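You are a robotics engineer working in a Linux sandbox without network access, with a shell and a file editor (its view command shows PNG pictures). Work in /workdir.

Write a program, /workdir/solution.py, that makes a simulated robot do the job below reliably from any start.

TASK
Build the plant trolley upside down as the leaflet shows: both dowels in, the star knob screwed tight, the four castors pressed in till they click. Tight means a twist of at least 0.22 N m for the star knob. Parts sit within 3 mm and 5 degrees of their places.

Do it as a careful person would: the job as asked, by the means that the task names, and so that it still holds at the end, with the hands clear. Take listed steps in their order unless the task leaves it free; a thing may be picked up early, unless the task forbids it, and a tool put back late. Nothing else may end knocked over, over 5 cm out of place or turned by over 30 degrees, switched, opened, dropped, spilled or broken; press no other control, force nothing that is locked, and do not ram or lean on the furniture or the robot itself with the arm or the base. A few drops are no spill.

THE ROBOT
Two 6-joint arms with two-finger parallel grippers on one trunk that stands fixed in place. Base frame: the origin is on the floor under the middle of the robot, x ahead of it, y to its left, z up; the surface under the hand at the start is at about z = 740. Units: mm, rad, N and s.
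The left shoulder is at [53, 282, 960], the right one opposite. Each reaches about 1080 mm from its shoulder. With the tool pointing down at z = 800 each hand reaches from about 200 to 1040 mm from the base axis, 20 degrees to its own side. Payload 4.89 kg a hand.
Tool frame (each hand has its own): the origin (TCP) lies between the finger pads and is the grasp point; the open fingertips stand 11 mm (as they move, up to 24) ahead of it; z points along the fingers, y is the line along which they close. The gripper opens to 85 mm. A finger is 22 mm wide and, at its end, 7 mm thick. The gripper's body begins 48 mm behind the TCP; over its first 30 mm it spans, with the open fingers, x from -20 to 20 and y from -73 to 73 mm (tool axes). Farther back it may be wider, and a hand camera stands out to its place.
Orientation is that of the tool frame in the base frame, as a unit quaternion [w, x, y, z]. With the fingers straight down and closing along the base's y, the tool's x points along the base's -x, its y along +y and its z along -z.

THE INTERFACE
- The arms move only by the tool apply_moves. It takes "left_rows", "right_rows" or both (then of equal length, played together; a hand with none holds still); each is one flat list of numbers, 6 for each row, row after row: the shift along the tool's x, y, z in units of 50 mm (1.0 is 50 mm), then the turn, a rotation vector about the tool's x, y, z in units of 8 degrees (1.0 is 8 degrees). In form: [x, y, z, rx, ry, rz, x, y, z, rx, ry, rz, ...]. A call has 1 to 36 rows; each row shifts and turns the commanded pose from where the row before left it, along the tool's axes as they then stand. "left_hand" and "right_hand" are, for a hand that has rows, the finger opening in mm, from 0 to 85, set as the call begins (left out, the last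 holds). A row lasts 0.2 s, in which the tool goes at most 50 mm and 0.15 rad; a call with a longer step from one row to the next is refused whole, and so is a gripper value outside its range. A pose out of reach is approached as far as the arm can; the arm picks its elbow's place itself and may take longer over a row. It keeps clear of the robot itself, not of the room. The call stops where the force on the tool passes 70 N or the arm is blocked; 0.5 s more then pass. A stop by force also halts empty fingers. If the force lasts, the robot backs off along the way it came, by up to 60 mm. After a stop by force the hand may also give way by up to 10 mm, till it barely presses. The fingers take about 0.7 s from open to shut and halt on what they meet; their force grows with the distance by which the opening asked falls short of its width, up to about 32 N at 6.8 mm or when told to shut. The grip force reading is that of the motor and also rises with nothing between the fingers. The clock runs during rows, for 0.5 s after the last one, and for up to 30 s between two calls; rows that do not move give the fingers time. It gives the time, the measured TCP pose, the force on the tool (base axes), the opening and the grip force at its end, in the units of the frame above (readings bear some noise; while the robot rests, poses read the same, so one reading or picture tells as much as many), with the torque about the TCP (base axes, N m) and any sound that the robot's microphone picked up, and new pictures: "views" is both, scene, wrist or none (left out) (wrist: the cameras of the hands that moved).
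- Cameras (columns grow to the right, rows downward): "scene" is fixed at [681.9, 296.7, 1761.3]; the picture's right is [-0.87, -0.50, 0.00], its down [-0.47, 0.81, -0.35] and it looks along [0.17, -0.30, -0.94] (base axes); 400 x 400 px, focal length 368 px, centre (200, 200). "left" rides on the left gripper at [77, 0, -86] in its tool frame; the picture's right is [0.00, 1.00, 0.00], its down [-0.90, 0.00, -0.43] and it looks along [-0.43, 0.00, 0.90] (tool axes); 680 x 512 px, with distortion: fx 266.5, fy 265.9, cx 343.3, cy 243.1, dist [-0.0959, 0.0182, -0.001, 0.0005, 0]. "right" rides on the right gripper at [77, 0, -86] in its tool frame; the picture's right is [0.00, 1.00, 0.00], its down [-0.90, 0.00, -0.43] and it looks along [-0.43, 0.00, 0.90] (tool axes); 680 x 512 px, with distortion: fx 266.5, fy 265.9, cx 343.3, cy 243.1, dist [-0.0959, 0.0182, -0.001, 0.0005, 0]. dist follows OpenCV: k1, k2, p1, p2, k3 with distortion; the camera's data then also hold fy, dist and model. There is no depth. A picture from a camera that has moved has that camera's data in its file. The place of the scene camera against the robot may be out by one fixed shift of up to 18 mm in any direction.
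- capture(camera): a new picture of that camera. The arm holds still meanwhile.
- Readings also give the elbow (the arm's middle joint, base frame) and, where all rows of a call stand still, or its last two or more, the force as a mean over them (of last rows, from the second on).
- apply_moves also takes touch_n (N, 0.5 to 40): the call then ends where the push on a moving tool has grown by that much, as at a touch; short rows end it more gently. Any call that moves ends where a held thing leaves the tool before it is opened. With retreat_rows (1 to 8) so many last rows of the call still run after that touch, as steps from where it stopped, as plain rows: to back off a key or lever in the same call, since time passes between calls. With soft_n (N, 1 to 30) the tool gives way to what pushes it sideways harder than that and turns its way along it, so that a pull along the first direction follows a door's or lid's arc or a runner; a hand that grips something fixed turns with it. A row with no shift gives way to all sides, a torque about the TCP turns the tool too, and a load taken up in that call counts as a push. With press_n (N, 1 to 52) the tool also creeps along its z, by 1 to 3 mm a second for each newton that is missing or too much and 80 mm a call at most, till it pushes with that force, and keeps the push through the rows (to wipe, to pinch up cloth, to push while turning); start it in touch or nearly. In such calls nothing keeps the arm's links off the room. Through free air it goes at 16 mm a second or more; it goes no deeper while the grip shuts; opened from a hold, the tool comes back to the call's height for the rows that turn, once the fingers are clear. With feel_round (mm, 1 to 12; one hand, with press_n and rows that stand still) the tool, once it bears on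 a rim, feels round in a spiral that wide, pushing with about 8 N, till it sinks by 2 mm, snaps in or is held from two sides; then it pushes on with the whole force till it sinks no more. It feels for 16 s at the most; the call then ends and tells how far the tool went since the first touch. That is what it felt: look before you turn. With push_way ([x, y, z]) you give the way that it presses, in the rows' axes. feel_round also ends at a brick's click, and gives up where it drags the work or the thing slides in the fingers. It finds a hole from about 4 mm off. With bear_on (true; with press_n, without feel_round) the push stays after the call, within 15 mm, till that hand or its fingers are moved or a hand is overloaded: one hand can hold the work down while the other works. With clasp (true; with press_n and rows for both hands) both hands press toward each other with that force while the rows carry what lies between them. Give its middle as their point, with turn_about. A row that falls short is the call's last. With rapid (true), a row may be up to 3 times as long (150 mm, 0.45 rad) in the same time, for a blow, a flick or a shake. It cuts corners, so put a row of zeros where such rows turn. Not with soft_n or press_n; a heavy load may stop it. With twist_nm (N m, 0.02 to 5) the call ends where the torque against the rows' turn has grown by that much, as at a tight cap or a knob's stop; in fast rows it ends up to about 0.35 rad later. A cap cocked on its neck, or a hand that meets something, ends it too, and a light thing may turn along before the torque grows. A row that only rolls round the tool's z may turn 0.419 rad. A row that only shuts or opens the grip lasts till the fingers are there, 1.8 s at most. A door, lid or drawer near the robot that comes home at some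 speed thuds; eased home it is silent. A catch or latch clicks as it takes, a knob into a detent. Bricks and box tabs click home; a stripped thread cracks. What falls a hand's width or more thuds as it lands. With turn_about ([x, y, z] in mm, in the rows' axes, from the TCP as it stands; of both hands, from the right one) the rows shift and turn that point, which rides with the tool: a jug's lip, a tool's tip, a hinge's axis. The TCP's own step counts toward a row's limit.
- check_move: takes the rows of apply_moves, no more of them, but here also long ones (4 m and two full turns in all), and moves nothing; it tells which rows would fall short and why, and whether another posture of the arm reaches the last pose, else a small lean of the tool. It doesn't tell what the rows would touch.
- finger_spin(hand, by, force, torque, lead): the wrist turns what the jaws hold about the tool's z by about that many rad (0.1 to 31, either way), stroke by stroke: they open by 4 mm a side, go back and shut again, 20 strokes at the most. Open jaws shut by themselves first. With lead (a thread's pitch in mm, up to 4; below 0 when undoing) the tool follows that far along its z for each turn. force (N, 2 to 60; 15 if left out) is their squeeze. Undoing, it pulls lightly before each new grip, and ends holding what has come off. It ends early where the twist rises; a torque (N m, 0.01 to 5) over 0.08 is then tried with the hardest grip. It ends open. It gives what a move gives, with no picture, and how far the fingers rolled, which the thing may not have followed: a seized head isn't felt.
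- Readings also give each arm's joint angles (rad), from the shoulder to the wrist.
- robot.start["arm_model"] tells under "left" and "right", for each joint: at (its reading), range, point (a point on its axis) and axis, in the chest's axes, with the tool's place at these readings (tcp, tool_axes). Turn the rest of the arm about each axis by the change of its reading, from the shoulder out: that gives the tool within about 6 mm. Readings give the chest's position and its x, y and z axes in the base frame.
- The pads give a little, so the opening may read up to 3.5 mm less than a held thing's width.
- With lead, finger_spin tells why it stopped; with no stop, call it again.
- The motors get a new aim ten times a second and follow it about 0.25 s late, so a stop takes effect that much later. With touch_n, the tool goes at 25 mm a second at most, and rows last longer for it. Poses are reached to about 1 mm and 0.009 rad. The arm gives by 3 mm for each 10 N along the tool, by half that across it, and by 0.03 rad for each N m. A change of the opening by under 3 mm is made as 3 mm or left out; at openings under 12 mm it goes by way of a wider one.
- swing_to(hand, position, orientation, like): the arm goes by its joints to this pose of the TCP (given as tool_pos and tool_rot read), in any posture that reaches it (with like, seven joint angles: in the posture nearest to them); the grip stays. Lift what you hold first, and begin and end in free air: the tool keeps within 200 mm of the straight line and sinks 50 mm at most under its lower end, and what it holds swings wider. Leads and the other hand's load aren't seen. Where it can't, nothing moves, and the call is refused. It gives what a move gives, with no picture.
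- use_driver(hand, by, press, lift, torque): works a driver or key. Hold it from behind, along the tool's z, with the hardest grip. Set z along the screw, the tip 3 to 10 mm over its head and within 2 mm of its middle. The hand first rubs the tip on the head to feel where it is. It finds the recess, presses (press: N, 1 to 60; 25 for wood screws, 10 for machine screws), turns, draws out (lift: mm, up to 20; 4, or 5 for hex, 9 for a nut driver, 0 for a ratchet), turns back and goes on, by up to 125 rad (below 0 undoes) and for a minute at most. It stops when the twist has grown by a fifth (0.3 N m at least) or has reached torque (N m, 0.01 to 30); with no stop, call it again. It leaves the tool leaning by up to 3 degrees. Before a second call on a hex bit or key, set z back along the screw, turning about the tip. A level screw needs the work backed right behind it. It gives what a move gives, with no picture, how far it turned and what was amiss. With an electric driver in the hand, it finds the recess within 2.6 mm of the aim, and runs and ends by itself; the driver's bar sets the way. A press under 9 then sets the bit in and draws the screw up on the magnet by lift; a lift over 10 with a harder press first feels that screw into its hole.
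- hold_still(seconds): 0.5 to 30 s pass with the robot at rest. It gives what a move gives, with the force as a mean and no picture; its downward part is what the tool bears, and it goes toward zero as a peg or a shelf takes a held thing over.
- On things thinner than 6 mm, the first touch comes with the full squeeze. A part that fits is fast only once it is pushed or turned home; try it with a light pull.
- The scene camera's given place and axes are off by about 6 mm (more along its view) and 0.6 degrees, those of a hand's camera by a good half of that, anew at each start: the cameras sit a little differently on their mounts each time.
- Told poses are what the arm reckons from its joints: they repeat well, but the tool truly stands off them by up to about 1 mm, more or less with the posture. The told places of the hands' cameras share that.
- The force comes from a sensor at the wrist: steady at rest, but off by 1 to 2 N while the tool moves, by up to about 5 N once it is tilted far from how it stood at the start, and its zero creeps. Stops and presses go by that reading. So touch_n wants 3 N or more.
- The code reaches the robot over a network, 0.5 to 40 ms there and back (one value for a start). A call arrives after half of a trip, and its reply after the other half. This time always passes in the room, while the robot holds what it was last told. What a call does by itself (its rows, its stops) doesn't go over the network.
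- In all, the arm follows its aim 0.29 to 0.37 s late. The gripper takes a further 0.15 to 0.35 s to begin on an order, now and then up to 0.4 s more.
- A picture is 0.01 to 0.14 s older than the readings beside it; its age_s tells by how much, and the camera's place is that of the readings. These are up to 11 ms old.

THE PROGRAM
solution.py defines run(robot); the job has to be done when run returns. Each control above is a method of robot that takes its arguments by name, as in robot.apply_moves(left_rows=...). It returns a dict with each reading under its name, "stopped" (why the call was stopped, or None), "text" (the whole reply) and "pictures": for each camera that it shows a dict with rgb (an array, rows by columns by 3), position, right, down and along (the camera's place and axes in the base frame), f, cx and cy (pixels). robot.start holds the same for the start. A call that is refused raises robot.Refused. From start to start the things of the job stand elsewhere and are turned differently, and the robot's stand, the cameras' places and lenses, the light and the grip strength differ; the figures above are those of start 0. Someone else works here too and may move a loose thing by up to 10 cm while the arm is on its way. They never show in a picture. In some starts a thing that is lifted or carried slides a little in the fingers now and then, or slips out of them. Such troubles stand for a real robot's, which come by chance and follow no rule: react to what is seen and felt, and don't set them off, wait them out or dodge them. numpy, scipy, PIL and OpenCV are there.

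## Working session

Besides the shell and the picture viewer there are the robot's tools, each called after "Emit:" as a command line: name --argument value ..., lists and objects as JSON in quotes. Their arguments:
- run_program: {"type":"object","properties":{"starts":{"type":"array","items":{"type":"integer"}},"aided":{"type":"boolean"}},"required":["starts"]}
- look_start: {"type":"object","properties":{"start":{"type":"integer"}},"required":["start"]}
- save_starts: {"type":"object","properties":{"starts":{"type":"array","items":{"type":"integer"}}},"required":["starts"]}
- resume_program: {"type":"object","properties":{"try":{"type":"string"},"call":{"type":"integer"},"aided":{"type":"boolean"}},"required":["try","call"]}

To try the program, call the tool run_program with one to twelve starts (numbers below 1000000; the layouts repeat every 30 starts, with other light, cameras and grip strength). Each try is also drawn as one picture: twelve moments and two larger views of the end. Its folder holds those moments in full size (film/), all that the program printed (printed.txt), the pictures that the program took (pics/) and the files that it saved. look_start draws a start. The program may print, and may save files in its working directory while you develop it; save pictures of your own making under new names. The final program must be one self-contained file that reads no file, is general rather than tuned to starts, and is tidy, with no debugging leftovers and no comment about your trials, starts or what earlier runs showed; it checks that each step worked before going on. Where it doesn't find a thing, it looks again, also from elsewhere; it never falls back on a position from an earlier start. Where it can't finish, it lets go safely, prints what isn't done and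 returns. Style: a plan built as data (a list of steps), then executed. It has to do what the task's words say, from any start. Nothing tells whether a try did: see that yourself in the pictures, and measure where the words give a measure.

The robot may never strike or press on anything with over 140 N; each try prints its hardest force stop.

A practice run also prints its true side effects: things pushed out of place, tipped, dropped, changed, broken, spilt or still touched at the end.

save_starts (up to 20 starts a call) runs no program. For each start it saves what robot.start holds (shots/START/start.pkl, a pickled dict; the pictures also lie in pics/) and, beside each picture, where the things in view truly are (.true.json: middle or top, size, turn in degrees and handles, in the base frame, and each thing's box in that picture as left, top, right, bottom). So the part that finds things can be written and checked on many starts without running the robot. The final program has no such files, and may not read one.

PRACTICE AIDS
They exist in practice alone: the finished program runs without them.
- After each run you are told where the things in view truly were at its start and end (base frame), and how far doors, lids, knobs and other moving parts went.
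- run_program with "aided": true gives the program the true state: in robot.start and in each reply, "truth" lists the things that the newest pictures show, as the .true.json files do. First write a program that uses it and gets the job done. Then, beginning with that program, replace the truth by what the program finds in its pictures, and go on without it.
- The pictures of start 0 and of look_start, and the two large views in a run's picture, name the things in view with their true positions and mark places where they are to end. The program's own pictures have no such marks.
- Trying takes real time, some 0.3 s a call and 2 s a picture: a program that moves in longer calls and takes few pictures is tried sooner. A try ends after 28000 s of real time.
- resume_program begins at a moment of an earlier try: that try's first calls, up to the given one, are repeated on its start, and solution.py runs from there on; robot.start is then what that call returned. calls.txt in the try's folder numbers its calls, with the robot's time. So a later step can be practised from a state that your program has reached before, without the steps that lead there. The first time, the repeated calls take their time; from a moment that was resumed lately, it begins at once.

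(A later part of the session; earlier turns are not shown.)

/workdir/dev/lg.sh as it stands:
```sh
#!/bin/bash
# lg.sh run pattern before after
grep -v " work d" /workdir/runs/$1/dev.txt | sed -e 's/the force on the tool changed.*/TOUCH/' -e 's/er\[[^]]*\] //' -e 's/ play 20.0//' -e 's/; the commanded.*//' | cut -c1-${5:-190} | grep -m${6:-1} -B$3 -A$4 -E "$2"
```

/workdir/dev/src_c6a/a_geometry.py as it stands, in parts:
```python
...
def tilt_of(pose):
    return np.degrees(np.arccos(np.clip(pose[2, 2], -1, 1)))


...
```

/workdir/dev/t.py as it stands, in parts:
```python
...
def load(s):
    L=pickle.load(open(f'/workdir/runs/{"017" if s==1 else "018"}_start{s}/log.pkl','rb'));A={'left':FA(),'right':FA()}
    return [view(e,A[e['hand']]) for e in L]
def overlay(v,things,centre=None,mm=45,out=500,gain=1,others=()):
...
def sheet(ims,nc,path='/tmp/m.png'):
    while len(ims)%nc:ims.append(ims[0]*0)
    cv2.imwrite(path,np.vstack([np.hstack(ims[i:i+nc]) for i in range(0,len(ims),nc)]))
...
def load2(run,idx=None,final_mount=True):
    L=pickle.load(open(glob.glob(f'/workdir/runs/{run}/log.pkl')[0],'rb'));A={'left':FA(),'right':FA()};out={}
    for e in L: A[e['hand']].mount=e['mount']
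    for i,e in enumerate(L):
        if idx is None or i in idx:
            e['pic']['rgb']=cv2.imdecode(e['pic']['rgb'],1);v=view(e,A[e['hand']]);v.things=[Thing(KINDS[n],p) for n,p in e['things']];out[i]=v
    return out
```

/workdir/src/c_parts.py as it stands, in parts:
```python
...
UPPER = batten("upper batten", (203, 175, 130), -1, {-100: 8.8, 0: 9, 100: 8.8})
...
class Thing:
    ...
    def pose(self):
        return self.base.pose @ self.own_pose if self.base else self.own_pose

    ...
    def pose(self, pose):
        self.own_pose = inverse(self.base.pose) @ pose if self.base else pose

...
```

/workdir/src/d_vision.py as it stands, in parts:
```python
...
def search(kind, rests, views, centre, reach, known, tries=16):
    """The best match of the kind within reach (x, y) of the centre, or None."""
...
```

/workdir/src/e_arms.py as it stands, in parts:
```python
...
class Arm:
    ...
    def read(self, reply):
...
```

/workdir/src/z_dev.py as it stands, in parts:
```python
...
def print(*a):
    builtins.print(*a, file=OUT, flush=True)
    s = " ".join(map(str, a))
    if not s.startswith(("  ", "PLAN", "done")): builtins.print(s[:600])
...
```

```bash
cd /workdir; tail -3 solution.py; dev/lg.sh 034_start19 "upper batten slipped" 4 16 180; grep -E "^PLAN upper|located upper" runs/034_start19/dev.txt | tail -10 | cut -c1-190
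```

```text
        pickle.dump(LOG, open("log.pkl", "wb"))
DROPS.update({"dowel":2,"lower batten":1,"upper batten":1,"star knob":1,"castor":3})
CHANCE=0.6
PLAN upper batten [934.8 388.3 773.2] left cost 0.60 w 40 gc 0.3 askew 18 | az 18 lean 40 cam 0.6 spare 223 roll -170 -> [965.1  40.2 778.1] az 0 lean 40 cam 0.6 spare 109 roll -16
  v39 located upper batten at [934.2 388.7 773.8] yaw 0.0 tilt 0.0 sup 0.97 | err [-0.8  0.7 -0.2] true yaw 0.0 tilt 0
  [162 315s] l jaws=0 p[885.5 388.3 793.5] e[ 0.2 -0.4  1.5] F[ 1.1 -1.7  2. ]  gap 40.1 spare 224 roll -170  
  [164 318s] l jaws=None p[876.4 173.5 835. ] e[0. 0. 0.] F[ 1.4 -0.9 -0.8]  gap 14.4 spare 195 roll -166 the held thing left the tool
lay the upper batten across it: the upper batten slipped out of the fingers
PLAN upper batten [927.  287.7 773.5] left cost 0.40 w 40 gc 0.0 askew 0 | az 13 lean 40 cam 0.6 spare 216 roll -167 -> [965.1  40.2 778.1] az 0 lean 40 cam 0.6 spare 109 roll -165
  v43 located upper batten at [926.8 287.9 773.7] yaw 12.8 tilt 0.0 sup 0.97 | err [-1.2  0.9 -0.3] true yaw 13.0 tilt 0
  [177 344s] l jaws=0 p[879.2 277.1 792.1] e[0.2 0.  0.2] F[ 1.5 -0.9 -1. ]  gap 40.1 spare 216 roll -167  
lay the upper batten across it: PRACTICE DROP of the upper batten near [920.3  39.  829.6]
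lay the upper batten across it: no hand reaches the upper batten
  [188 391s] r jaws=85 p[1022.2 -134.6  920.5] e[ 1.6 -2.3 -1.8] F[0.  0.3 0.7]  gap 85.2 spare 21 roll -153  
lay the upper batten across it: no hand reaches the upper batten
lay the upper batten across it: no hand reaches the upper batten
lay the upper batten across it: no hand reaches the upper batten
lay the upper batten across it: no hand reaches the upper batten
lay the upper batten across it: no hand reaches the upper batten
lay the upper batten across it: no hand reaches the upper batten
lay the upper batten across it: no hand reaches the upper batten
lay the upper batten across it: no hand reaches the upper batten
  [221 596s] r jaws=None p[ 621.5 -461.6 1027.9] e[ 1.5 -1.6 -2.1] F[0.9 0.6 0. ]  gap 85.2 spare 361 roll -146  
  [228 635s] r jaws=85 p[1002.9  -40.4  923.8] e[ 1.5 -1.8  1.5] F[ 0.3  0.6 -0.1]  gap 85.2 spare 8 roll -152  
PLAN upper batten [919.2 587.6 804.5] left cost 1.65 w 40 play 20.0 gc 0.0 askew 0 | az 10 lean 41 cam 0.6 spare 239 roll 156 -> [965.1  40.2 778.1] az 0 lean 40 cam 0.6 spare 109 roll -165 
  v75 located upper batten at [918.6 587.8 803.6] yaw -0.3 tilt 0.0 sup 0.07 | err [  5.6 541.8   8.6] true yaw 2.0 tilt 12 <<<<
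PLAN upper batten [918.1 575.  818.6] left cost 9.52 w 18 play 20.0 gc 0.5 askew 0 | az 77 lean 58 cam 0.1 spare 141 roll 157 -> [677.5 100.  760.2] az -96 lean 48 cam 0.1 spare 311 roll 157
  v81 located upper batten at [918.5 576.4 817.1] yaw 0.2 tilt 149.1 sup 0.32 | err [  5.5 530.4  22.1] true yaw 2.0 tilt 12 <<<<
PLAN upper batten [917.1 573.8 816.7] left cost 6.82 w 40 play 20.0 gc 0.3 askew 18 | az 46 lean 52 cam 0.1 spare 219 roll 122 -> [965.1  40.2 778.1] az 0 lean 35 cam 0.6 spare 98 roll -165 
  v87 located upper batten at [917.8 572.2 817.3] yaw 0.7 tilt 56.2 sup 0.27 | err [  4.8 526.2  22.3] true yaw 2.0 tilt 12 <<<<
PLAN upper batten [916.7 572.8 817.5] left cost 6.71 w 40 play 20.0 gc 0.3 askew 18 | az 46 lean 52 cam 0.1 spare 219 roll 122 -> [965.1  40.2 778.1] az 0 lean 35 cam 0.6 spare 98 roll -165 
  v93 located upper batten at [918.4 572.7 816.8] yaw 0.5 tilt 53.3 sup 0.30 | err [  5.4 526.7  21.8] true yaw 2.0 tilt 12 <<<<
PLAN upper batten [918.  574.7 819.4] left cost 9.56 w 18 play 20.0 gc 0.5 askew 0 | az 77 lean 59 cam 0.1 spare 141 roll 156 -> [677.5 100.  760.2] az -96 lean 48 cam 0.1 spare 311 roll 157
  v99 located upper batten at [918.2 577.1 816.8] yaw 0.4 tilt 150.4 sup 0.31 | err [  5.2 531.1  21.8] true yaw 2.0 tilt 12 <<<<
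```

```bash
cd /workdir; cat > dev/e18.py <<'E'
exec(open('/workdir/dev/t.py').read())
L=pickle.load(open('runs/034_start19/log.pkl','rb'))
idx=[i for i,e in enumerate(L) if any('upper' in x['name'] and abs(x['centre'][0]-913)<3 and abs(x['centre'][1]-46)<3 for x in e['truth'])]
print(idx[:6],len(idx),[(x['centre'],x['tilt'],x['yaw']) for x in L[idx[0]]['truth'] if 'upper' in x['name']])
V=load2('034_start19',idx[:4]); ims=[]
vs=[V[i] for i in idx[:2]]; known=[t for t in vs[0].things if t.kind is not UPPER]
o=search(UPPER,UPPER.ways_to_lie,vs,np.array([920,40,770]),(220,220),known); print(o.at,o.pose[:3,:3],tilt_of(o.pose),o.support)
pickle.dump(o.pose,open('/tmp/upper.pkl','wb'))
sheet([overlay(v,[o],centre=o.at,mm=150,out=500) for v in vs],2)
E
rm -f /tmp/m.png; python dev/e18.py
```

```text
[44, 45, 46, 47, 48, 49] 56 [([913.0, 46.0, 795.0], 12, 2.0)]
[1128.91  -28.67  763.15] [[-0.05 -0.3  -0.95]
 [ 1.   -0.04 -0.04]
 [-0.03 -0.95  0.3 ]] 72.37444383141519 0.5385345890103762
```

View /tmp/m.png

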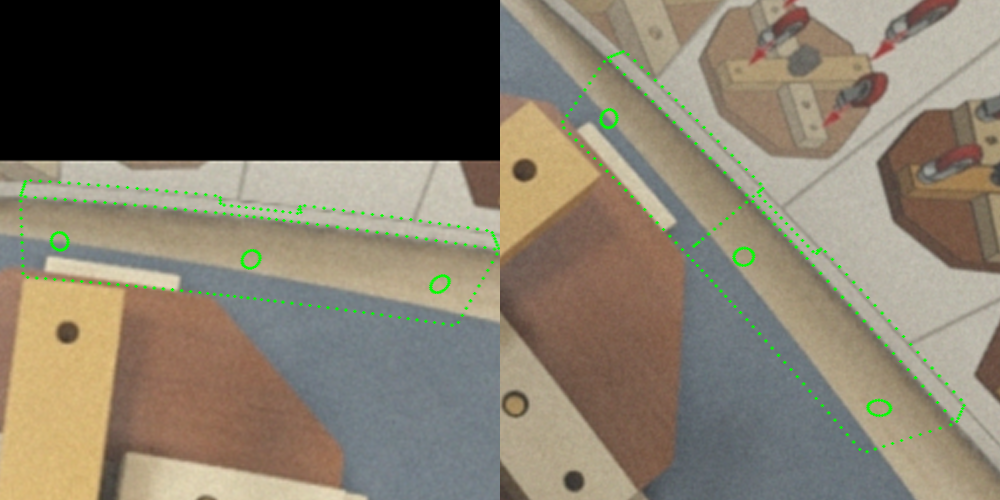

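```bash
cd /workdir && wc -l src/*.py && cat dev/e18.py && cat src/d_vision.py
```

```text
   91 src/a_geometry.py
  105 src/b_shapes.py
  191 src/c_parts.py
  303 src/d_vision.py
  147 src/e_arms.py
   68 src/f_floor.py
  119 src/g_planner.py
  449 src/h_cell.py
   42 src/i_plan.py
  112 src/z_dev.py
 1627 total
exec(open('/workdir/dev/t.py').read())
L=pickle.load(open('runs/034_start19/log.pkl','rb'))
idx=[i for i,e in enumerate(L) if any('upper' in x['name'] and abs(x['centre'][0]-913)<3 and abs(x['centre'][1]-46)<3 for x in e['truth'])]
print(idx[:6],len(idx),[(x['centre'],x['tilt'],x['yaw']) for x in L[idx[0]]['truth'] if 'upper' in x['name']])
V=load2('034_start19',idx[:4]); ims=[]
vs=[V[i] for i in idx[:2]]; known=[t for t in vs[0].things if t.kind is not UPPER]
o=search(UPPER,UPPER.ways_to_lie,vs,np.array([920,40,770]),(220,220),known); print(o.at,o.pose[:3,:3],tilt_of(o.pose),o.support)
pickle.dump(o.pose,open('/tmp/upper.pkl','wb'))
sheet([overlay(v,[o],centre=o.at,mm=150,out=500) for v in vs],2)


# -------------------------------------------------------------------- vision

def paint(canvas, pixels, value):
    cv2.fillConvexPoly(canvas, cv2.convexHull(np.round(pixels * 16).astype(np.int32)), float(value), shift=4)


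def tone(rgb):
    """Redness, blueness and brightness, in logarithms."""
    return np.log(np.maximum(rgb, 1)) @ np.float32([[1, 0, 1 / 3], [-1, -1, 1 / 3], [0, 1, 1 / 3]])


def bell(offsets, spread):
    return np.exp(-0.5 * ((offsets / spread) ** 2).sum(-1)).astype(np.float32)


class View:
    """A picture from a hand's camera."""

    def __init__(self, picture, arm):
        self.arm, self.hand = arm, Thing(None, arm.pose, gripper(round(arm.gap)))
        self.told = shift(picture["position"])
        axes = np.transpose([picture["right"], picture["down"], picture["along"]])
        self.told[:3, :3] = Rotation.from_matrix(axes).as_matrix()
        self.focal = np.array([picture["f"], picture.get("fy", picture["f"])])
        self.centre = np.array([picture["cx"], picture["cy"]])
        self.distortion = picture.get("dist", np.zeros(5))
        self.image = cv2.GaussianBlur(picture["rgb"].astype(np.float32), (0, 0), 0.7)

    @property
    def camera(self):
        return self.told @ self.arm.mount

    def project(self, points):
        camera = self.camera
        x, y, z = np.moveaxis((points - place(camera)) @ camera[:3, :3], -1, 0)
        x, y = x / np.maximum(z, 1.0), y / np.maximum(z, 1.0)
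        k1, k2, p1, p2, k3 = self.distortion
        r2 = np.minimum(x * x + y * y, 4.0)
        scale = 1 + r2 * (k1 + r2 * (k2 + r2 * k3)) + 2 * (p2 * x + p1 * y)
        return np.stack([x * scale + p2 * r2, y * scale + p1 * r2], -1) * self.focal + self.centre

    def outline(self, thing, others):
        """The points and tangents of those marks of the thing that this view should show."""
        eye = place(self.camera)
        points, tangents, first, second = np.swapaxes(thing.shape.marks @ thing.pose[:3, :3].T, 0, 1)
        points = points + thing.at
        facing = [((eye - points) * normals).sum(1) > 0 for normals in (first, second)]
        sharp = (first * second).sum(1) < 0.6
        pixels, size = self.project(points), np.array(self.image.shape[1::-1])
        keep = ((facing[0] != facing[1]) | (sharp & facing[0])) & np.all((pixels > 6) & (pixels < size - 7), 1)
        if tilt_of(thing.pose) < 20:
            keep &= thing.shape.marks[:, 0, 2] > thing.shape.socket
        points, tangents = points[keep], tangents[keep]
        rays, shown = unit(points - eye), np.ones(len(points), bool)
        for cover in {thing, self.hand, *others}:
            offset = cover.at - eye
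            near = np.flatnonzero(offset @ offset - (rays @ offset) ** 2 < cover.shape.radius ** 2)
            if len(near):
                local = carry(inverse(cover.pose), np.vstack([eye, points[near]]))
                margin = -0.1 if cover is thing else 0.8
                shown[near] &= ~np.any([solid.hides(local[1:], local[0], margin) for solid in cover.shape.solids], 0)
        return points[shown], tangents[shown]

    def measure(self, points, tangents, window):
        """For each mark: pixels to the nearest edge, that edge's strength, pixels per mm of shift, its weight."""
        pixels = self.project(points)
        stretches = self.project(points + tangents) - pixels
        normals = unit(stretches) @ [[0, 1], [-1, 0]]
        steps = np.arange(-window - 1, window + 1.1, 0.5)
        grid = (pixels[:, None] + normals[:, None] * steps[:, None]).astype(np.float32)
        profile = cv2.remap(self.image, grid, None, cv2.INTER_CUBIC, borderMode=cv2.BORDER_REPLICATE)
        slope = norm(profile[:, 2:] - profile[:, :-2])
        left, middle, right = slope[:, :-2], slope[:, 1:-1], slope[:, 2:]
        merit = np.sqrt(middle) * np.exp(-(steps[2:-2] / window) ** 2) * ((middle >= left) & (middle > right))
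        best = np.arange(len(points)), merit.argmax(1)
        fine = (left - right)[best] / np.minimum((left + right - 2 * middle)[best], -1e-3) / 4
        strength = np.clip((middle[best] - 2.5) / 10, 0, 1) * (merit[best] > 0)
        gain = ((self.project(points + 0.1 * np.eye(3)[:, None]) - pixels) * normals).sum(2).T * 10
        return steps[2:-2][best[1]] + np.clip(fine, -0.3, 0.3), strength, gain, np.minimum(norm(stretches), 7) / 4

    @cached_property
    def tones(self):
        return tone(self.image)

    def match(self, colour):
        """How well each pixel has the colour. The gripper's palm tells the light."""
        middle = self.image.shape[1] // 2
        palm = np.median(self.image[-70:-10, middle - 30:middle + 30], (0, 1))
        spread = [0.033, 0.05, 0.27] + np.abs(tone(np.array(colour))) * [0.15, 0.1, 0]
        return bell(self.tones - tone(np.minimum(np.array(colour) * palm / 70, 252)), spread)

    @cached_property
    def off_mat(self):
        """How much each pixel differs from the mat as this picture shows it."""
        mat = self.match(MAT_COLOUR) > 0.6
        return 1 - bell(self.tones - np.median(self.tones[mat], 0), [0.04, 0.05, 0.18]) if mat.mean() > 0.01 else 1

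    def layers(self, values, known):
        """Two layers: the values where the picture is free of the hand and the known things, and where it is."""
        free = np.ones_like(values)
        for thing in (self.hand, *known):
            for corners in thing.pieces():
                paint(free, self.project(corners), 0)
        free = cv2.erode(free, np.ones((5, 5)))
        return np.dstack([values * free, free])

    def flatten(self, layers, xs, ys, z):
        """The layers as they lie on a level plane, x down the rows."""
        points = np.dstack([*np.meshgrid(xs, ys, indexing="ij"), np.full((len(xs), len(ys)), z)])
        return cv2.remap(layers, self.project(points).astype(np.float32), None, cv2.INTER_LINEAR)


def leverage(frame, points, gain):
    """Pixels that the points move for each mm along and each degree about the frame's axes."""
    axes = frame[:3, :3]
    return np.c_[gain @ axes, np.radians(np.cross(points - place(frame), gain)) @ axes]


def fit(sightings, slack, others=(), windows=(5, 3, 2, 2), mount_slack=None, nudge=0.0):
    """Moves things till their marks lie on the edges in the pictures, and notes their support.

    sightings: (thing, view) pairs. slack: for each thing that may move, how far it is likely to be
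    off (mm along and degrees about the base's axes; the tool's, if it is held). With mount_slack the
    camera's mount is fitted too. The fit begins so far off the first thing's pose as nudge says.
    """
    arm = sightings[0][1].arm
    frames = {thing: arm.pose if thing is arm.load else shift(thing.at) for thing in slack}
    start, mount = {thing: thing.pose for thing in slack}, arm.mount
    spread = np.r_[np.ravel(list(slack.values())), mount_slack or [1e-3] * 6]
    change = np.zeros(len(spread))
    change[:6] = nudge

    def apply():
        moves = [shift(x[:3]) @ turn(x[3:]) for x in change.reshape(-1, 6)]
        for thing, move in zip(slack, moves):
            thing.pose = frames[thing] @ move @ inverse(frames[thing]) @ start[thing]
        if mount_slack:
            arm.mount = mount @ moves[-1]

    apply()
    for window in windows:
        rows, misses = [np.diag(1 / spread)], [-change / spread]
        hits = {thing: np.array([0.0, 3.0]) for thing, _ in sightings}
        for thing, view in sightings:
            outlines = [view.outline(part, others) for part in (thing, *thing.riders)]
            points, tangents = map(np.vstack, zip(*outlines))
            if len(points) == 0:
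                continue
            miss, strength, gain, length = view.measure(points, tangents, window)
            row = np.zeros((len(points), len(spread)))
            row[:, -6:] = -leverage(view.camera, points, gain)
            if thing in slack:
                first = 6 * list(slack).index(thing)
                row[:, first:first + 6] = leverage(frames[thing], points, gain)
            weight = np.sqrt(length * strength / (1 + (3 * miss / window) ** 2))
            rows.append(row * weight[:, None])
            misses.append(miss * weight)
            hits[thing] += length @ (strength * np.exp(-(miss / 1.3) ** 2)), length.sum()
        change += np.linalg.lstsq(np.vstack(rows), np.concatenate(misses), rcond=None)[0]
        apply()
    for thing, (found, total) in hits.items():
        thing.support, thing.shown = found / total, total


def refine(thing, views, slack, others):
    """Fits one thing, also from starts some way off; one of those must do clearly better to count."""
    start, results = thing.pose, []
    for nudge in [np.zeros(6)] + [sign * 1.3 * step for step in np.diag(slack) if step.max() > 2.5 for sign in (-1, 1)]:
        thing.pose = start
        fit([(thing, view) for view in views], {thing: slack}, others, (6, 4, 3, 2, 2), nudge=nudge)
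        results.append((thing.support - 0.04 * nudge.any(), thing.support, thing.pose))
    _, thing.support, thing.pose = max(results, key=lambda result: result[0])


def mistaken(thing, views, slack, others, slides=()):
    """Whether another pose explains clearly more of the pictures. The thing is then given that pose.

    Its lookalike poses are tried and, if it fits poorly as it is, the given slides.
    """
    before = thing.pose
    refine(thing, views, slack, others)
    start, results = thing.pose, []
    trials = [(start, 0.32, 0)] + [(start @ lookalike, 0.4, 0) for lookalike in thing.kind.lookalikes]
    if thing.support < 0.65:
        trials += [(slide @ start, 0.4, 7) for slide in slides]
    for pose, by_chance, handicap in trials:
        thing.pose = pose
        fit([(thing, view) for view in views], {thing: slack}, others, (5, 3, 2))
        sunk = carry(thing.pose, thing.shape.points)[:, 2].min() < TABLE - 5
        results.append((-np.inf if sunk else (thing.support - by_chance) * thing.shown - handicap, thing.pose))
    best = max(results, key=lambda result: result[0])[1]
    change = inverse(start) @ best
    differs = norm(place(change)) > 5 or norm(turn_of(change)) > 14
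    thing.pose = best if differs else before
    return differs


def locate(thing, views, others):
    """Fits a thing that is not held. It is taken to lie level unless the pictures say otherwise."""
    before = Thing(thing.kind, thing.kind.levelled(thing.pose))
    refine(thing, views, [4] * 6, others)
    after = Thing(thing.kind, thing.kind.levelled(thing.pose))
    rest = [other for other in others if other is not thing]
    for level in (before, after):
        fit([(level, view) for view in views], {level: [4, 4, 4, 0.05, 0.05, 4]}, rest, (6, 4, 3, 2, 2))
    level = max(before, after, key=lambda level: level.support)
    if level.support > thing.support - 0.06:
        thing.pose, thing.support = level.pose, level.support


def explore(thing, views, others):
    """Fits a thing anew from many poses scattered round the best so far. Only a good result is kept."""
    chance, lookalikes = np.random.default_rng(0), [np.eye(4), *thing.kind.lookalikes]
    start = best = thing.pose, thing.support
    most = -np.inf
    for attempt in range(300):
        size = chance.uniform(0.4, 1.6) if attempt else 0
        lookalike = lookalikes[chance.integers(len(lookalikes)) if attempt % 4 == 3 else 0]
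        thing.pose = shift(chance.normal(0, 4 * size, 3)) @ best[0] @ turn(chance.normal(0, 16 * size, 3)) @ lookalike
        fit([(thing, view) for view in views], {thing: [6, 6, 6, 10, 10, 10]}, others, (6, 4, 2))
        if (thing.support - 0.3) * thing.shown > most:
            most, best = (thing.support - 0.3) * thing.shown, (thing.pose, thing.support)
    thing.pose, thing.support = best if best[1] > 0.62 and most > 30 else start


def seat_camera(view):
    """A first correction of the camera's mount, from where the picture shows the open pads."""
    mounts = [shift(offset) for offset in product(range(-9, 10, 3), range(-9, 10, 3), range(-12, 13, 4))]
    for windows, keep in (((5, 3, 2), 60), ((9, 6, 4, 3, 2, 2), 1)):
        results = []
        for mount in mounts:
            view.arm.mount = mount
            fit([(view.hand, view)], {}, windows=windows, mount_slack=[6, 6, 8, 0.01, 0.01, 0.01])
            results.append((view.hand.support, view.arm.mount))
        mounts = [mount for _, mount in sorted(results, key=lambda result: -result[0])[:keep]]
    view.arm.mount = mounts[0]


def stencil(kind, pose, cell):
    """A filter that answers 1 where the kind's colour lies as this pose shows it from above, with none around."""
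    half = int(kind.shape.radius / cell) + 4
    inside = np.zeros((2 * half + 1, 2 * half + 1), np.float32)
    for index, corners in sorted(enumerate(Thing(kind, pose).pieces()), key=lambda piece: piece[1][:, 2].max()):
        paint(inside, corners[:, 1::-1] / cell + half, index < kind.coloured)
    around = cv2.dilate(inside, cv2.getStructuringElement(cv2.MORPH_ELLIPSE, (7, 7))) - inside
    return inside / inside.sum() - around / around.sum()


def hunches(kind, rests, views, centre, reach, known):
    """Rough poses, best first, at which the views show the kind's colour in its shape."""
    cell = np.clip(kind.shape.radius / 25, 1.5, 6)
    xs, ys = (np.arange(-far, far, cell) + middle for far, middle in zip(reach, centre))
    alike = [thing for thing in known if norm(tone(thing.kind.colour) - tone(kind.colour)) < 0.3]
    layers = [view.layers(view.match(kind.colour) * view.off_mat, alike) for view in views]

    @lru_cache
    def plane(z):
        total = sum(view.flatten(layer, xs, ys, z) for view, layer in zip(views, layers))
        return total[..., 0] / (total[..., 1] + 0.3)

    found = []
    for rest in rests:
        period = kind.period if abs(rest[2, 2]) > 0.99 else 360
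        poses = [turn(yaw * UP) @ rest for yaw in range(0, period, 4 if kind.shape.radius > 100 else 15)]
        lift = max(corners[:, 2].max() for corners in Thing(kind, rest).pieces()[:kind.coloured]) / 2
        levels = 8 * (round((TABLE + kind.height(rest) + lift) / 8) + np.arange(8))
        scores, heights = [], []
        for pose in poses:
            kernel = stencil(kind, pose, cell)
            stack = np.array([cv2.filter2D(plane(z), -1, kernel, borderType=cv2.BORDER_CONSTANT) for z in levels])
            scores.append(stack.max(0))
            heights.append(stack.argmax(0).astype(np.uint8))
        scores = np.array(scores)
        for k, i, j in np.argwhere((scores > 0.08) & (scores == maximum_filter(scores, (3, 7, 7), mode="wrap"))):
            found.append((scores[k, i, j], shift(xs[i], ys[j], levels[heights[k][i, j]] - lift) @ poses[k]))
    return sorted(found, key=lambda hunch: -hunch[0])


def search(kind, rests, views, centre, reach, known, tries=16):
    """The best match of the kind within reach (x, y) of the centre, or None."""
    matches, best = [], 0.0
    for score, pose in hunches(kind, rests, views, centre, reach, known)[:tries]:
        thing, weight = Thing(kind, pose), score ** 0.3
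        if 0.8 * weight < best:
            break
        merits = [len(view.outline(thing, known)[0]) / norm(thing.at - place(view.camera)) for view in views]
        best_views = [views[index] for index in np.argsort(np.negative(merits), kind="stable")[:4]]
        fit([(thing, view) for view in best_views], {thing: [6] * 6}, known, (9, 6, 4, 3, 2, 2))
        matches.append((weight, thing, best_views))
        best = max(best, weight * thing.support)
    found = []
    for weight, thing, best_views in sorted(matches, key=lambda match: -match[0] * match[1].support)[:4]:
        if thing.support > 0.2 and weight * thing.support > 0.7 * best:
            mistaken(thing, best_views, [4] * 6, known)
            locate(thing, best_views, known)
            if kind.lookalikes and max(other.support for _, other in [(0, thing), *found]) < 0.65:
                explore(thing, best_views[:2], known)
                locate(thing, best_views, known)
            if thing.support > 0.45:
                found.append((weight * thing.support, thing))
    return max(found, key=lambda match: match[0])[1] if found else None
```

```bash
cd /workdir && cat src/c_parts.py && cat dev/t.py
```

```text
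# --------------------------------------------------------------------- parts

@dataclass(eq=False)
class Grip:
    tool: np.ndarray        # the tool's pose in the part's axes, with the jaws shut on it
    approach: np.ndarray    # the same before they shut; if they stand askew, they turn the part
    width: float
    cost: float             # how much less welcome it is than the best grip
    final: bool             # whether the part can be fitted with it, or only moved
    play: float = 20.0      # by so much the open jaws are wider than the part

    @property
    def opening(self):
        return min(round(self.width + self.play), 85)


@dataclass
class Pinch:
    """A way to take a part that lies awkwardly: the jaws close on one of the points, along one of the axes."""
    width: float
    points: list
    axes: list


def grips(rest, point, azimuths, leans, width, behind=0, on_pad=(-11, 0), cost=0.0, final=True):
    """Grips on a part that lies as rest says, with the camera on either side; the first lean is the best.

    The spot on_pad (across, and back from the tip) comes so far behind the point; by default it is
    the pads' lowest corner.
    """
    to_tcp = shift(-on_pad[0], 0, on_pad[1] - fingertip(width))
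    found = []
    for azimuth, lean, roll in product(azimuths, leans, (0, 180)):
        spot = shift(point) @ turn(azimuth * UP) @ shift(-behind * ALONG) @ attitude(0, lean)
        tool = inverse(rest) @ spot @ to_tcp @ turn(roll * UP)
        found.append(Grip(tool, tool, width, cost + abs(lean - leans[0]) / 100, final))
    return found


@dataclass(eq=False)
class Kind:
    """A kind of part. Its origin is the middle of its coloured pieces, and z is up once it is fitted."""
    name: str
    shape: Shape
    colour: tuple       # as seen where the gripper's palm reads 70
    coloured: int       # so many of the shape's first pieces have that colour
    period: int         # degrees about z after which it is the same again
    rests: list         # the ways it can lie on a flat top; it comes in the first
    foot: tuple = (0, 0, 0)     # the point that goes to the place named in the plan
    grips: list = ()
    pinches: list = ()
    twins: list = (np.eye(4),)  # turns that leave it the same, and so give more grips
    lookalikes: list = ()       # moves that leave most of its outline in place, and so may deceive a fit
    leanings: list = ()         # further ways in which it may lie, against an edge
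    yaws: list = (0, 180)       # turns about z in which it may be fitted
    lays: list = ()             # how it may be laid down for a change of grip; it settles into the nearest rest
    stroke: float = 0.0         # the hand must be free to turn it so far, clockwise, where it is fitted

    @property
    def ways_to_lie(self):
        return [*self.rests, *self.leanings]

    def height(self, rest):
        return -carry(rest, self.shape.points)[:, 2].min()

    def levelled(self, pose):
        """The pose nearest to this one in which the part lies in one of its rests."""
        ups = np.array([(rest @ twin)[2, :3] for rest in self.rests for twin in self.twins]) @ pose[:3, :3].T
        return turn_about(place(pose), swing_onto(ups[ups[:, 2].argmax()], UP)) @ pose


UPRIGHT, INVERTED, ON_SIDE, ON_OTHER_SIDE = (turn(angle * ALONG) for angle in (0, 180, 90, -90))
ANY_YAW = range(0, 360, 5)


def deck():
    shape = Shape([drum(125 / np.cos(np.pi / 8), -15, 0, 8, 22.5), drum(4, 0, 27)],
                  [rim(10.6, shift(x, 0, 0)) for x in (-60, 60)])
    return Kind("deck", shape, (156, 117, 92), 1, 180, [UPRIGHT])


def dowel():
    lying = turn(-90 * ACROSS)
    return Kind(
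        "dowel", Shape([drum(5, -12.8, 12.8)], socket=-2), (205, 176, 118), 1, 10, [UPRIGHT, lying], (0, 0, -13),
        grips=grips(UPRIGHT, UP, [0], [35, 25, 45], 10, behind=3)
        + grips(lying, -4 * UP, [0], [40, 30, 50, 15], 10, behind=7, final=False),
        pinches=[Pinch(10, np.outer((-7, 0, 7), UP), ring(1, count=72)), Pinch(25.8, [np.zeros(3)], [UP])],
        twins=[flip @ turn(yaw * UP) for flip in (UPRIGHT, INVERTED) for yaw in range(0, 360, 10)],
        yaws=ANY_YAW, lays=[UPRIGHT, lying])


def batten(name, colour, notch_side, holes):
    """It lies along x; holes: {x: diameter}."""
    sides = -20, 20
    pieces = [box((20.3, 120), sides, (-9, 9)), box((-120, -20.3), sides, (-9, 9)),
              box((-20.3, 20.3), sides, (0, -9 * notch_side))]
    rims = [rim(size, face @ shift(x, 0, 0 if x == 0 and side == notch_side else 9))
            for x, size in holes.items() for side, face in ((1, UPRIGHT), (-1, INVERTED))]
    square = (grips(UPRIGHT, -6 * UP, [0, 180], [40, 35, 45, 50, 55], 40, behind=43)
              + grips(UPRIGHT, -6 * UP, [0, 180], [40, 20], 40, cost=0.5, final=False))
    askew = [replace(grip, approach=turn_about(place(grip.tool), slant * UP) @ grip.tool,
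                     cost=grip.cost + abs(slant) / 60)
             for grip, slant in product(square, range(-18, 19, 6))]
    on_edge = [grip for rest in (ON_SIDE, ON_OTHER_SIDE) for grip in
               grips(rest, 8 * UP, [0, 180], [10, 25], 18, behind=45, cost=0.5, final=False)]
    along = np.outer((-100, -75, -40, 40, 75, 100), ALONG)
    return Kind(
        name, Shape(pieces, rims), colour, 3, 180, [UPRIGHT, INVERTED, ON_SIDE, ON_OTHER_SIDE], (0, 0, -9),
        grips=askew + on_edge,
        pinches=[Pinch(40, along, [ACROSS]), Pinch(18, [*along + 10 * ACROSS, *along - 10 * ACROSS], [UP])],
        lookalikes=[shift(x, 0, 0) @ flip for flip in (UPRIGHT, INVERTED) for x in range(-54, 55, 9)],
        leanings=[turn(40 * ALONG), turn(140 * ALONG)],
        lays=[turn(angle * ALONG) for angle in (0, 43, -43, 108, -108)])


def knob():
    outline = ring(17.3 + 3.1 * np.cos(np.radians(np.arange(72) * 30)), count=72)
    lobes = [np.vstack([np.roll(outline, 6 - 12 * k, 0)[[0, 3, 4, 5, 6, 7, 8, 9, 12]], np.zeros(3)]) for k in range(6)]
    shape = Shape([np.vstack([lobe - 6.3 * UP, lobe + 6.3 * UP]) for lobe in lobes] + [drum(11.5, -16.7, -6.3)])
    return Kind(
        "star knob", shape, (84, 84, 85), 7, 60, [UPRIGHT, INVERTED, ON_SIDE, turn(59 * ALONG)], (0, 0, -16.7),
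        grips=grips(UPRIGHT, -14 * UP, [0], [45, 50], 35.5, behind=1)
        + grips(UPRIGHT, np.zeros(3), [90], range(0, 360, 15), 40.5, on_pad=(0, 2), cost=0.5, final=False),
        pinches=[Pinch(35.5, [np.zeros(3)], ring(1, count=6, first=30)), Pinch(23, [-12 * UP], ring(1, count=72)),
                 Pinch(23, ring(6, -5.2, 6), [UP])],
        twins=[turn(yaw * UP) for yaw in range(0, 360, 60)], lookalikes=[INVERTED],
        yaws=range(0, 360, 2), lays=[UPRIGHT, INVERTED, ON_SIDE], stroke=60)


def castor():
    """Its stem points down and its wheel trails along x."""
    foot = np.array([-11, 0, -31])
    legs = [np.vstack([foot + box((-11.5, 13.7), ys, (8.6,)), *(carry(ON_SIDE, ring(8, -y, 6)) for y in ys)])
            for ys in ((9.7, 11.2), (-11.2, -9.7))]
    shape = Shape([carry(ON_SIDE, drum(19.8, -7.6, 7.6, 32)), carry(ON_SIDE, drum(13.1, -7.8, 7.8)), *legs,
                   foot + drum(13.3, 0, 8.6), foot + drum(3, -15, 0, 12)], socket=-32)
    by_fork = (grips(UPRIGHT, foot + [9, 0, 12], [0, 180], [50, 45, 55, 60, 64], 23)
               + grips(UPRIGHT, np.zeros(3), [0], range(0, 360, 15), 23, on_pad=(0, 14), cost=0.7))
    by_tread = []
    for rest, stem in ((ON_SIDE, 90), (ON_OTHER_SIDE, -90)):
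        other_ways = stem + np.array([-25, 25, 155, 180, 205])
        by_tread += grips(rest, -10 * UP, [stem], [38, 32, 44], 39.5, behind=4, cost=0.5)
        by_tread += grips(rest, -10 * UP, other_ways, [35, 20], 39.5, behind=3, cost=0.7, final=False)
    tip, round_stem = foot - 15 * UP, ring(1, count=72)
    rests = [UPRIGHT, ON_SIDE, ON_OTHER_SIDE, turn(58 * ACROSS), turn(-102 * ACROSS)]
    return Kind(
        "castor", shape, (190, 92, 80), 1, 360, rests, foot, grips=by_fork + by_tread,
        pinches=[Pinch(23, [np.zeros(3), foot / 2], [ACROSS]), Pinch(39.5, [np.zeros(3)], carry(ON_SIDE, round_stem)),
                 Pinch(26.4, [foot + 4 * UP], round_stem), Pinch(6, [foot - 9 * UP], round_stem),
                 Pinch(67.5, [0.3 * tip], [unit(tip)])],
        lookalikes=[flip @ turn(angle * ACROSS) for flip in (UPRIGHT, INVERTED) for angle in range(0, 360, 15)],
        leanings=[turn(angle * ALONG) @ turn(80 * ACROSS) for angle in (-60, -30, 30, 60)],
        yaws=ANY_YAW, lays=rests[1:])


DECK, DOWEL, KNOB, CASTOR = deck(), dowel(), knob(), castor()
LOWER = batten("lower batten", (212, 201, 172), 1, {-100: 8.8, -60: 11.2, 0: 9, 60: 11.2, 100: 8.8})
UPPER = batten("upper batten", (203, 175, 130), -1, {-100: 8.8, 0: 9, 100: 8.8})
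MAT_COLOUR, TABLE_COLOUR = (101, 108, 113), (215, 202, 172)


class Thing:
    """A part in the room. Once fitted it rides on its base, and moves with that."""

    def __init__(self, kind, pose, shape=None):
        self.kind, self.shape = kind, shape or kind.shape
        self.base, self.riders, self.own_pose = None, [], pose
        self.support = 0.0      # the share of its marks that the last fit found in the pictures
        self.shown = 0.0        # the weight of all the marks that it looked for

    @property
    def pose(self):
        return self.base.pose @ self.own_pose if self.base else self.own_pose

    @pose.setter
    def pose(self, pose):
        self.own_pose = inverse(self.base.pose) @ pose if self.base else pose

    @property
    def at(self):
        return place(self.pose)

    def pieces(self):
        return [carry(self.pose, solid.corners) for solid in self.shape.solids]

    def take_on(self, rider):
        rider.base, rider.own_pose = self, inverse(self.pose) @ rider.pose
        self.riders.append(rider)
import pickle,glob,time,sys,types
exec(''.join(open(f).read() for f in sorted(glob.glob('/workdir/src/[a-y]_*.py'))))
DEBUG=0
np.set_printoptions(precision=2,suppress=True,linewidth=200)
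class FA:
    def __init__(s):s.mount=np.eye(4);s.load=None
def view(e,arm):
    arm.pose=shift(e['p']);arm.pose[:3,:3]=e['R'];arm.gap=e['gap'];v=View(e['pic'],arm);v.rgb=e['pic']['rgb'];v.e=e;return v
def load(s):
    L=pickle.load(open(f'/workdir/runs/{"017" if s==1 else "018"}_start{s}/log.pkl','rb'));A={'left':FA(),'right':FA()}
    return [view(e,A[e['hand']]) for e in L]
def overlay(v,things,centre=None,mm=45,out=500,gain=1,others=()):
    if centre is None: s=out/680;M=np.array([[s,0,0],[0,s,0.]]);size=(out,int(512*s))
    else:
        u,w=v.project(np.array(centre,float));s=out/2/(mm*266/norm(centre-place(v.camera))*1.1);M=np.array([[s,0,out/2-u*s],[0,s,out/2-w*s]]);size=(out,out)
    im=cv2.warpAffine(v.rgb[:,:,::-1],M,size,flags=cv2.INTER_CUBIC)
    if gain!=1:im=np.clip((im-45.)*gain,0,255).astype(np.uint8)
    for t in things:
        P,_=v.outline(t,others)
        for q in v.project(P)@M[:,:2].T+M[:,2]: cv2.circle(im,(int(q[0]*16),int(q[1]*16)),16 if s>1.5 else 8,(0,255,0),-1,cv2.LINE_AA,4)
    return im
def sheet(ims,nc,path='/tmp/m.png'):
    while len(ims)%nc:ims.append(ims[0]*0)
    cv2.imwrite(path,np.vstack([np.hstack(ims[i:i+nc]) for i in range(0,len(ims),nc)]))
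def nominal():
    T=lambda sh,p,yaw:Thing(sh,shift(p)@turn(yaw*UP))
    return dict(deck=T(DECK,(965,40,770),90),low=T(LOWER,(935,302,774),0),up=T(UPPER,(935,388,774),0),d0=T(DOWEL,(840,230,768),0),d1=T(DOWEL,(900,230,768),0),knob=T(KNOB,(850,-130,771.7),0),
      **{f'c{i}':T(CASTOR,(x,y-11,803),-90) for i,(x,y) in enumerate([(845,-215),(925,-215),(845,-300),(925,-300)])})
def six(M): return np.r_[place(M),turn_of(M)]
from scipy.spatial import cKDTree
def shapefit(make,x,cases,ws=(6,5,4,3,2,2),lam=20):
    x=np.array(x,float)
    for w in ws:
        sh=make(x);D=[cKDTree(make(x+d*.02).edges[:,0]) for d in np.eye(len(x))];A=[];B=[]
        for pose,v in cases:
            t=Thing(sh,pose);P,T=v.outline(t,())
            if len(P)<5:continue
            m,st,G=v.measure(P,T,w);G=G@pose[:3,:3];L=carry(inverse(pose),P)
            J=np.array([(np.clip(d.data[d.query(L)[1]]-L,-.05,.05)*G).sum(1)/.02 for d in D]).T
            k=np.sqrt(st/(1+(3*m/w)**2));A.append(J*k[:,None]);B.append(m*k)
        A=np.vstack(A);B=np.concatenate(B);x=x+np.linalg.solve(A.T@A+np.eye(len(x))*lam,A.T@B)
    print(x,round(B.std(),3),len(B));return x
MOUNTS=pickle.load(open('/workdir/dev/mounts.pkl','rb'))
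KINDS={k.name:k for k in (DECK,DOWEL,LOWER,UPPER,KNOB,CASTOR)}
def load2(run,idx=None,final_mount=True):
    L=pickle.load(open(glob.glob(f'/workdir/runs/{run}/log.pkl')[0],'rb'));A={'left':FA(),'right':FA()};out={}
    for e in L: A[e['hand']].mount=e['mount']
    for i,e in enumerate(L):
        if idx is None or i in idx:
            e['pic']['rgb']=cv2.imdecode(e['pic']['rgb'],1);v=view(e,A[e['hand']]);v.things=[Thing(KINDS[n],p) for n,p in e['things']];out[i]=v
    return out
```

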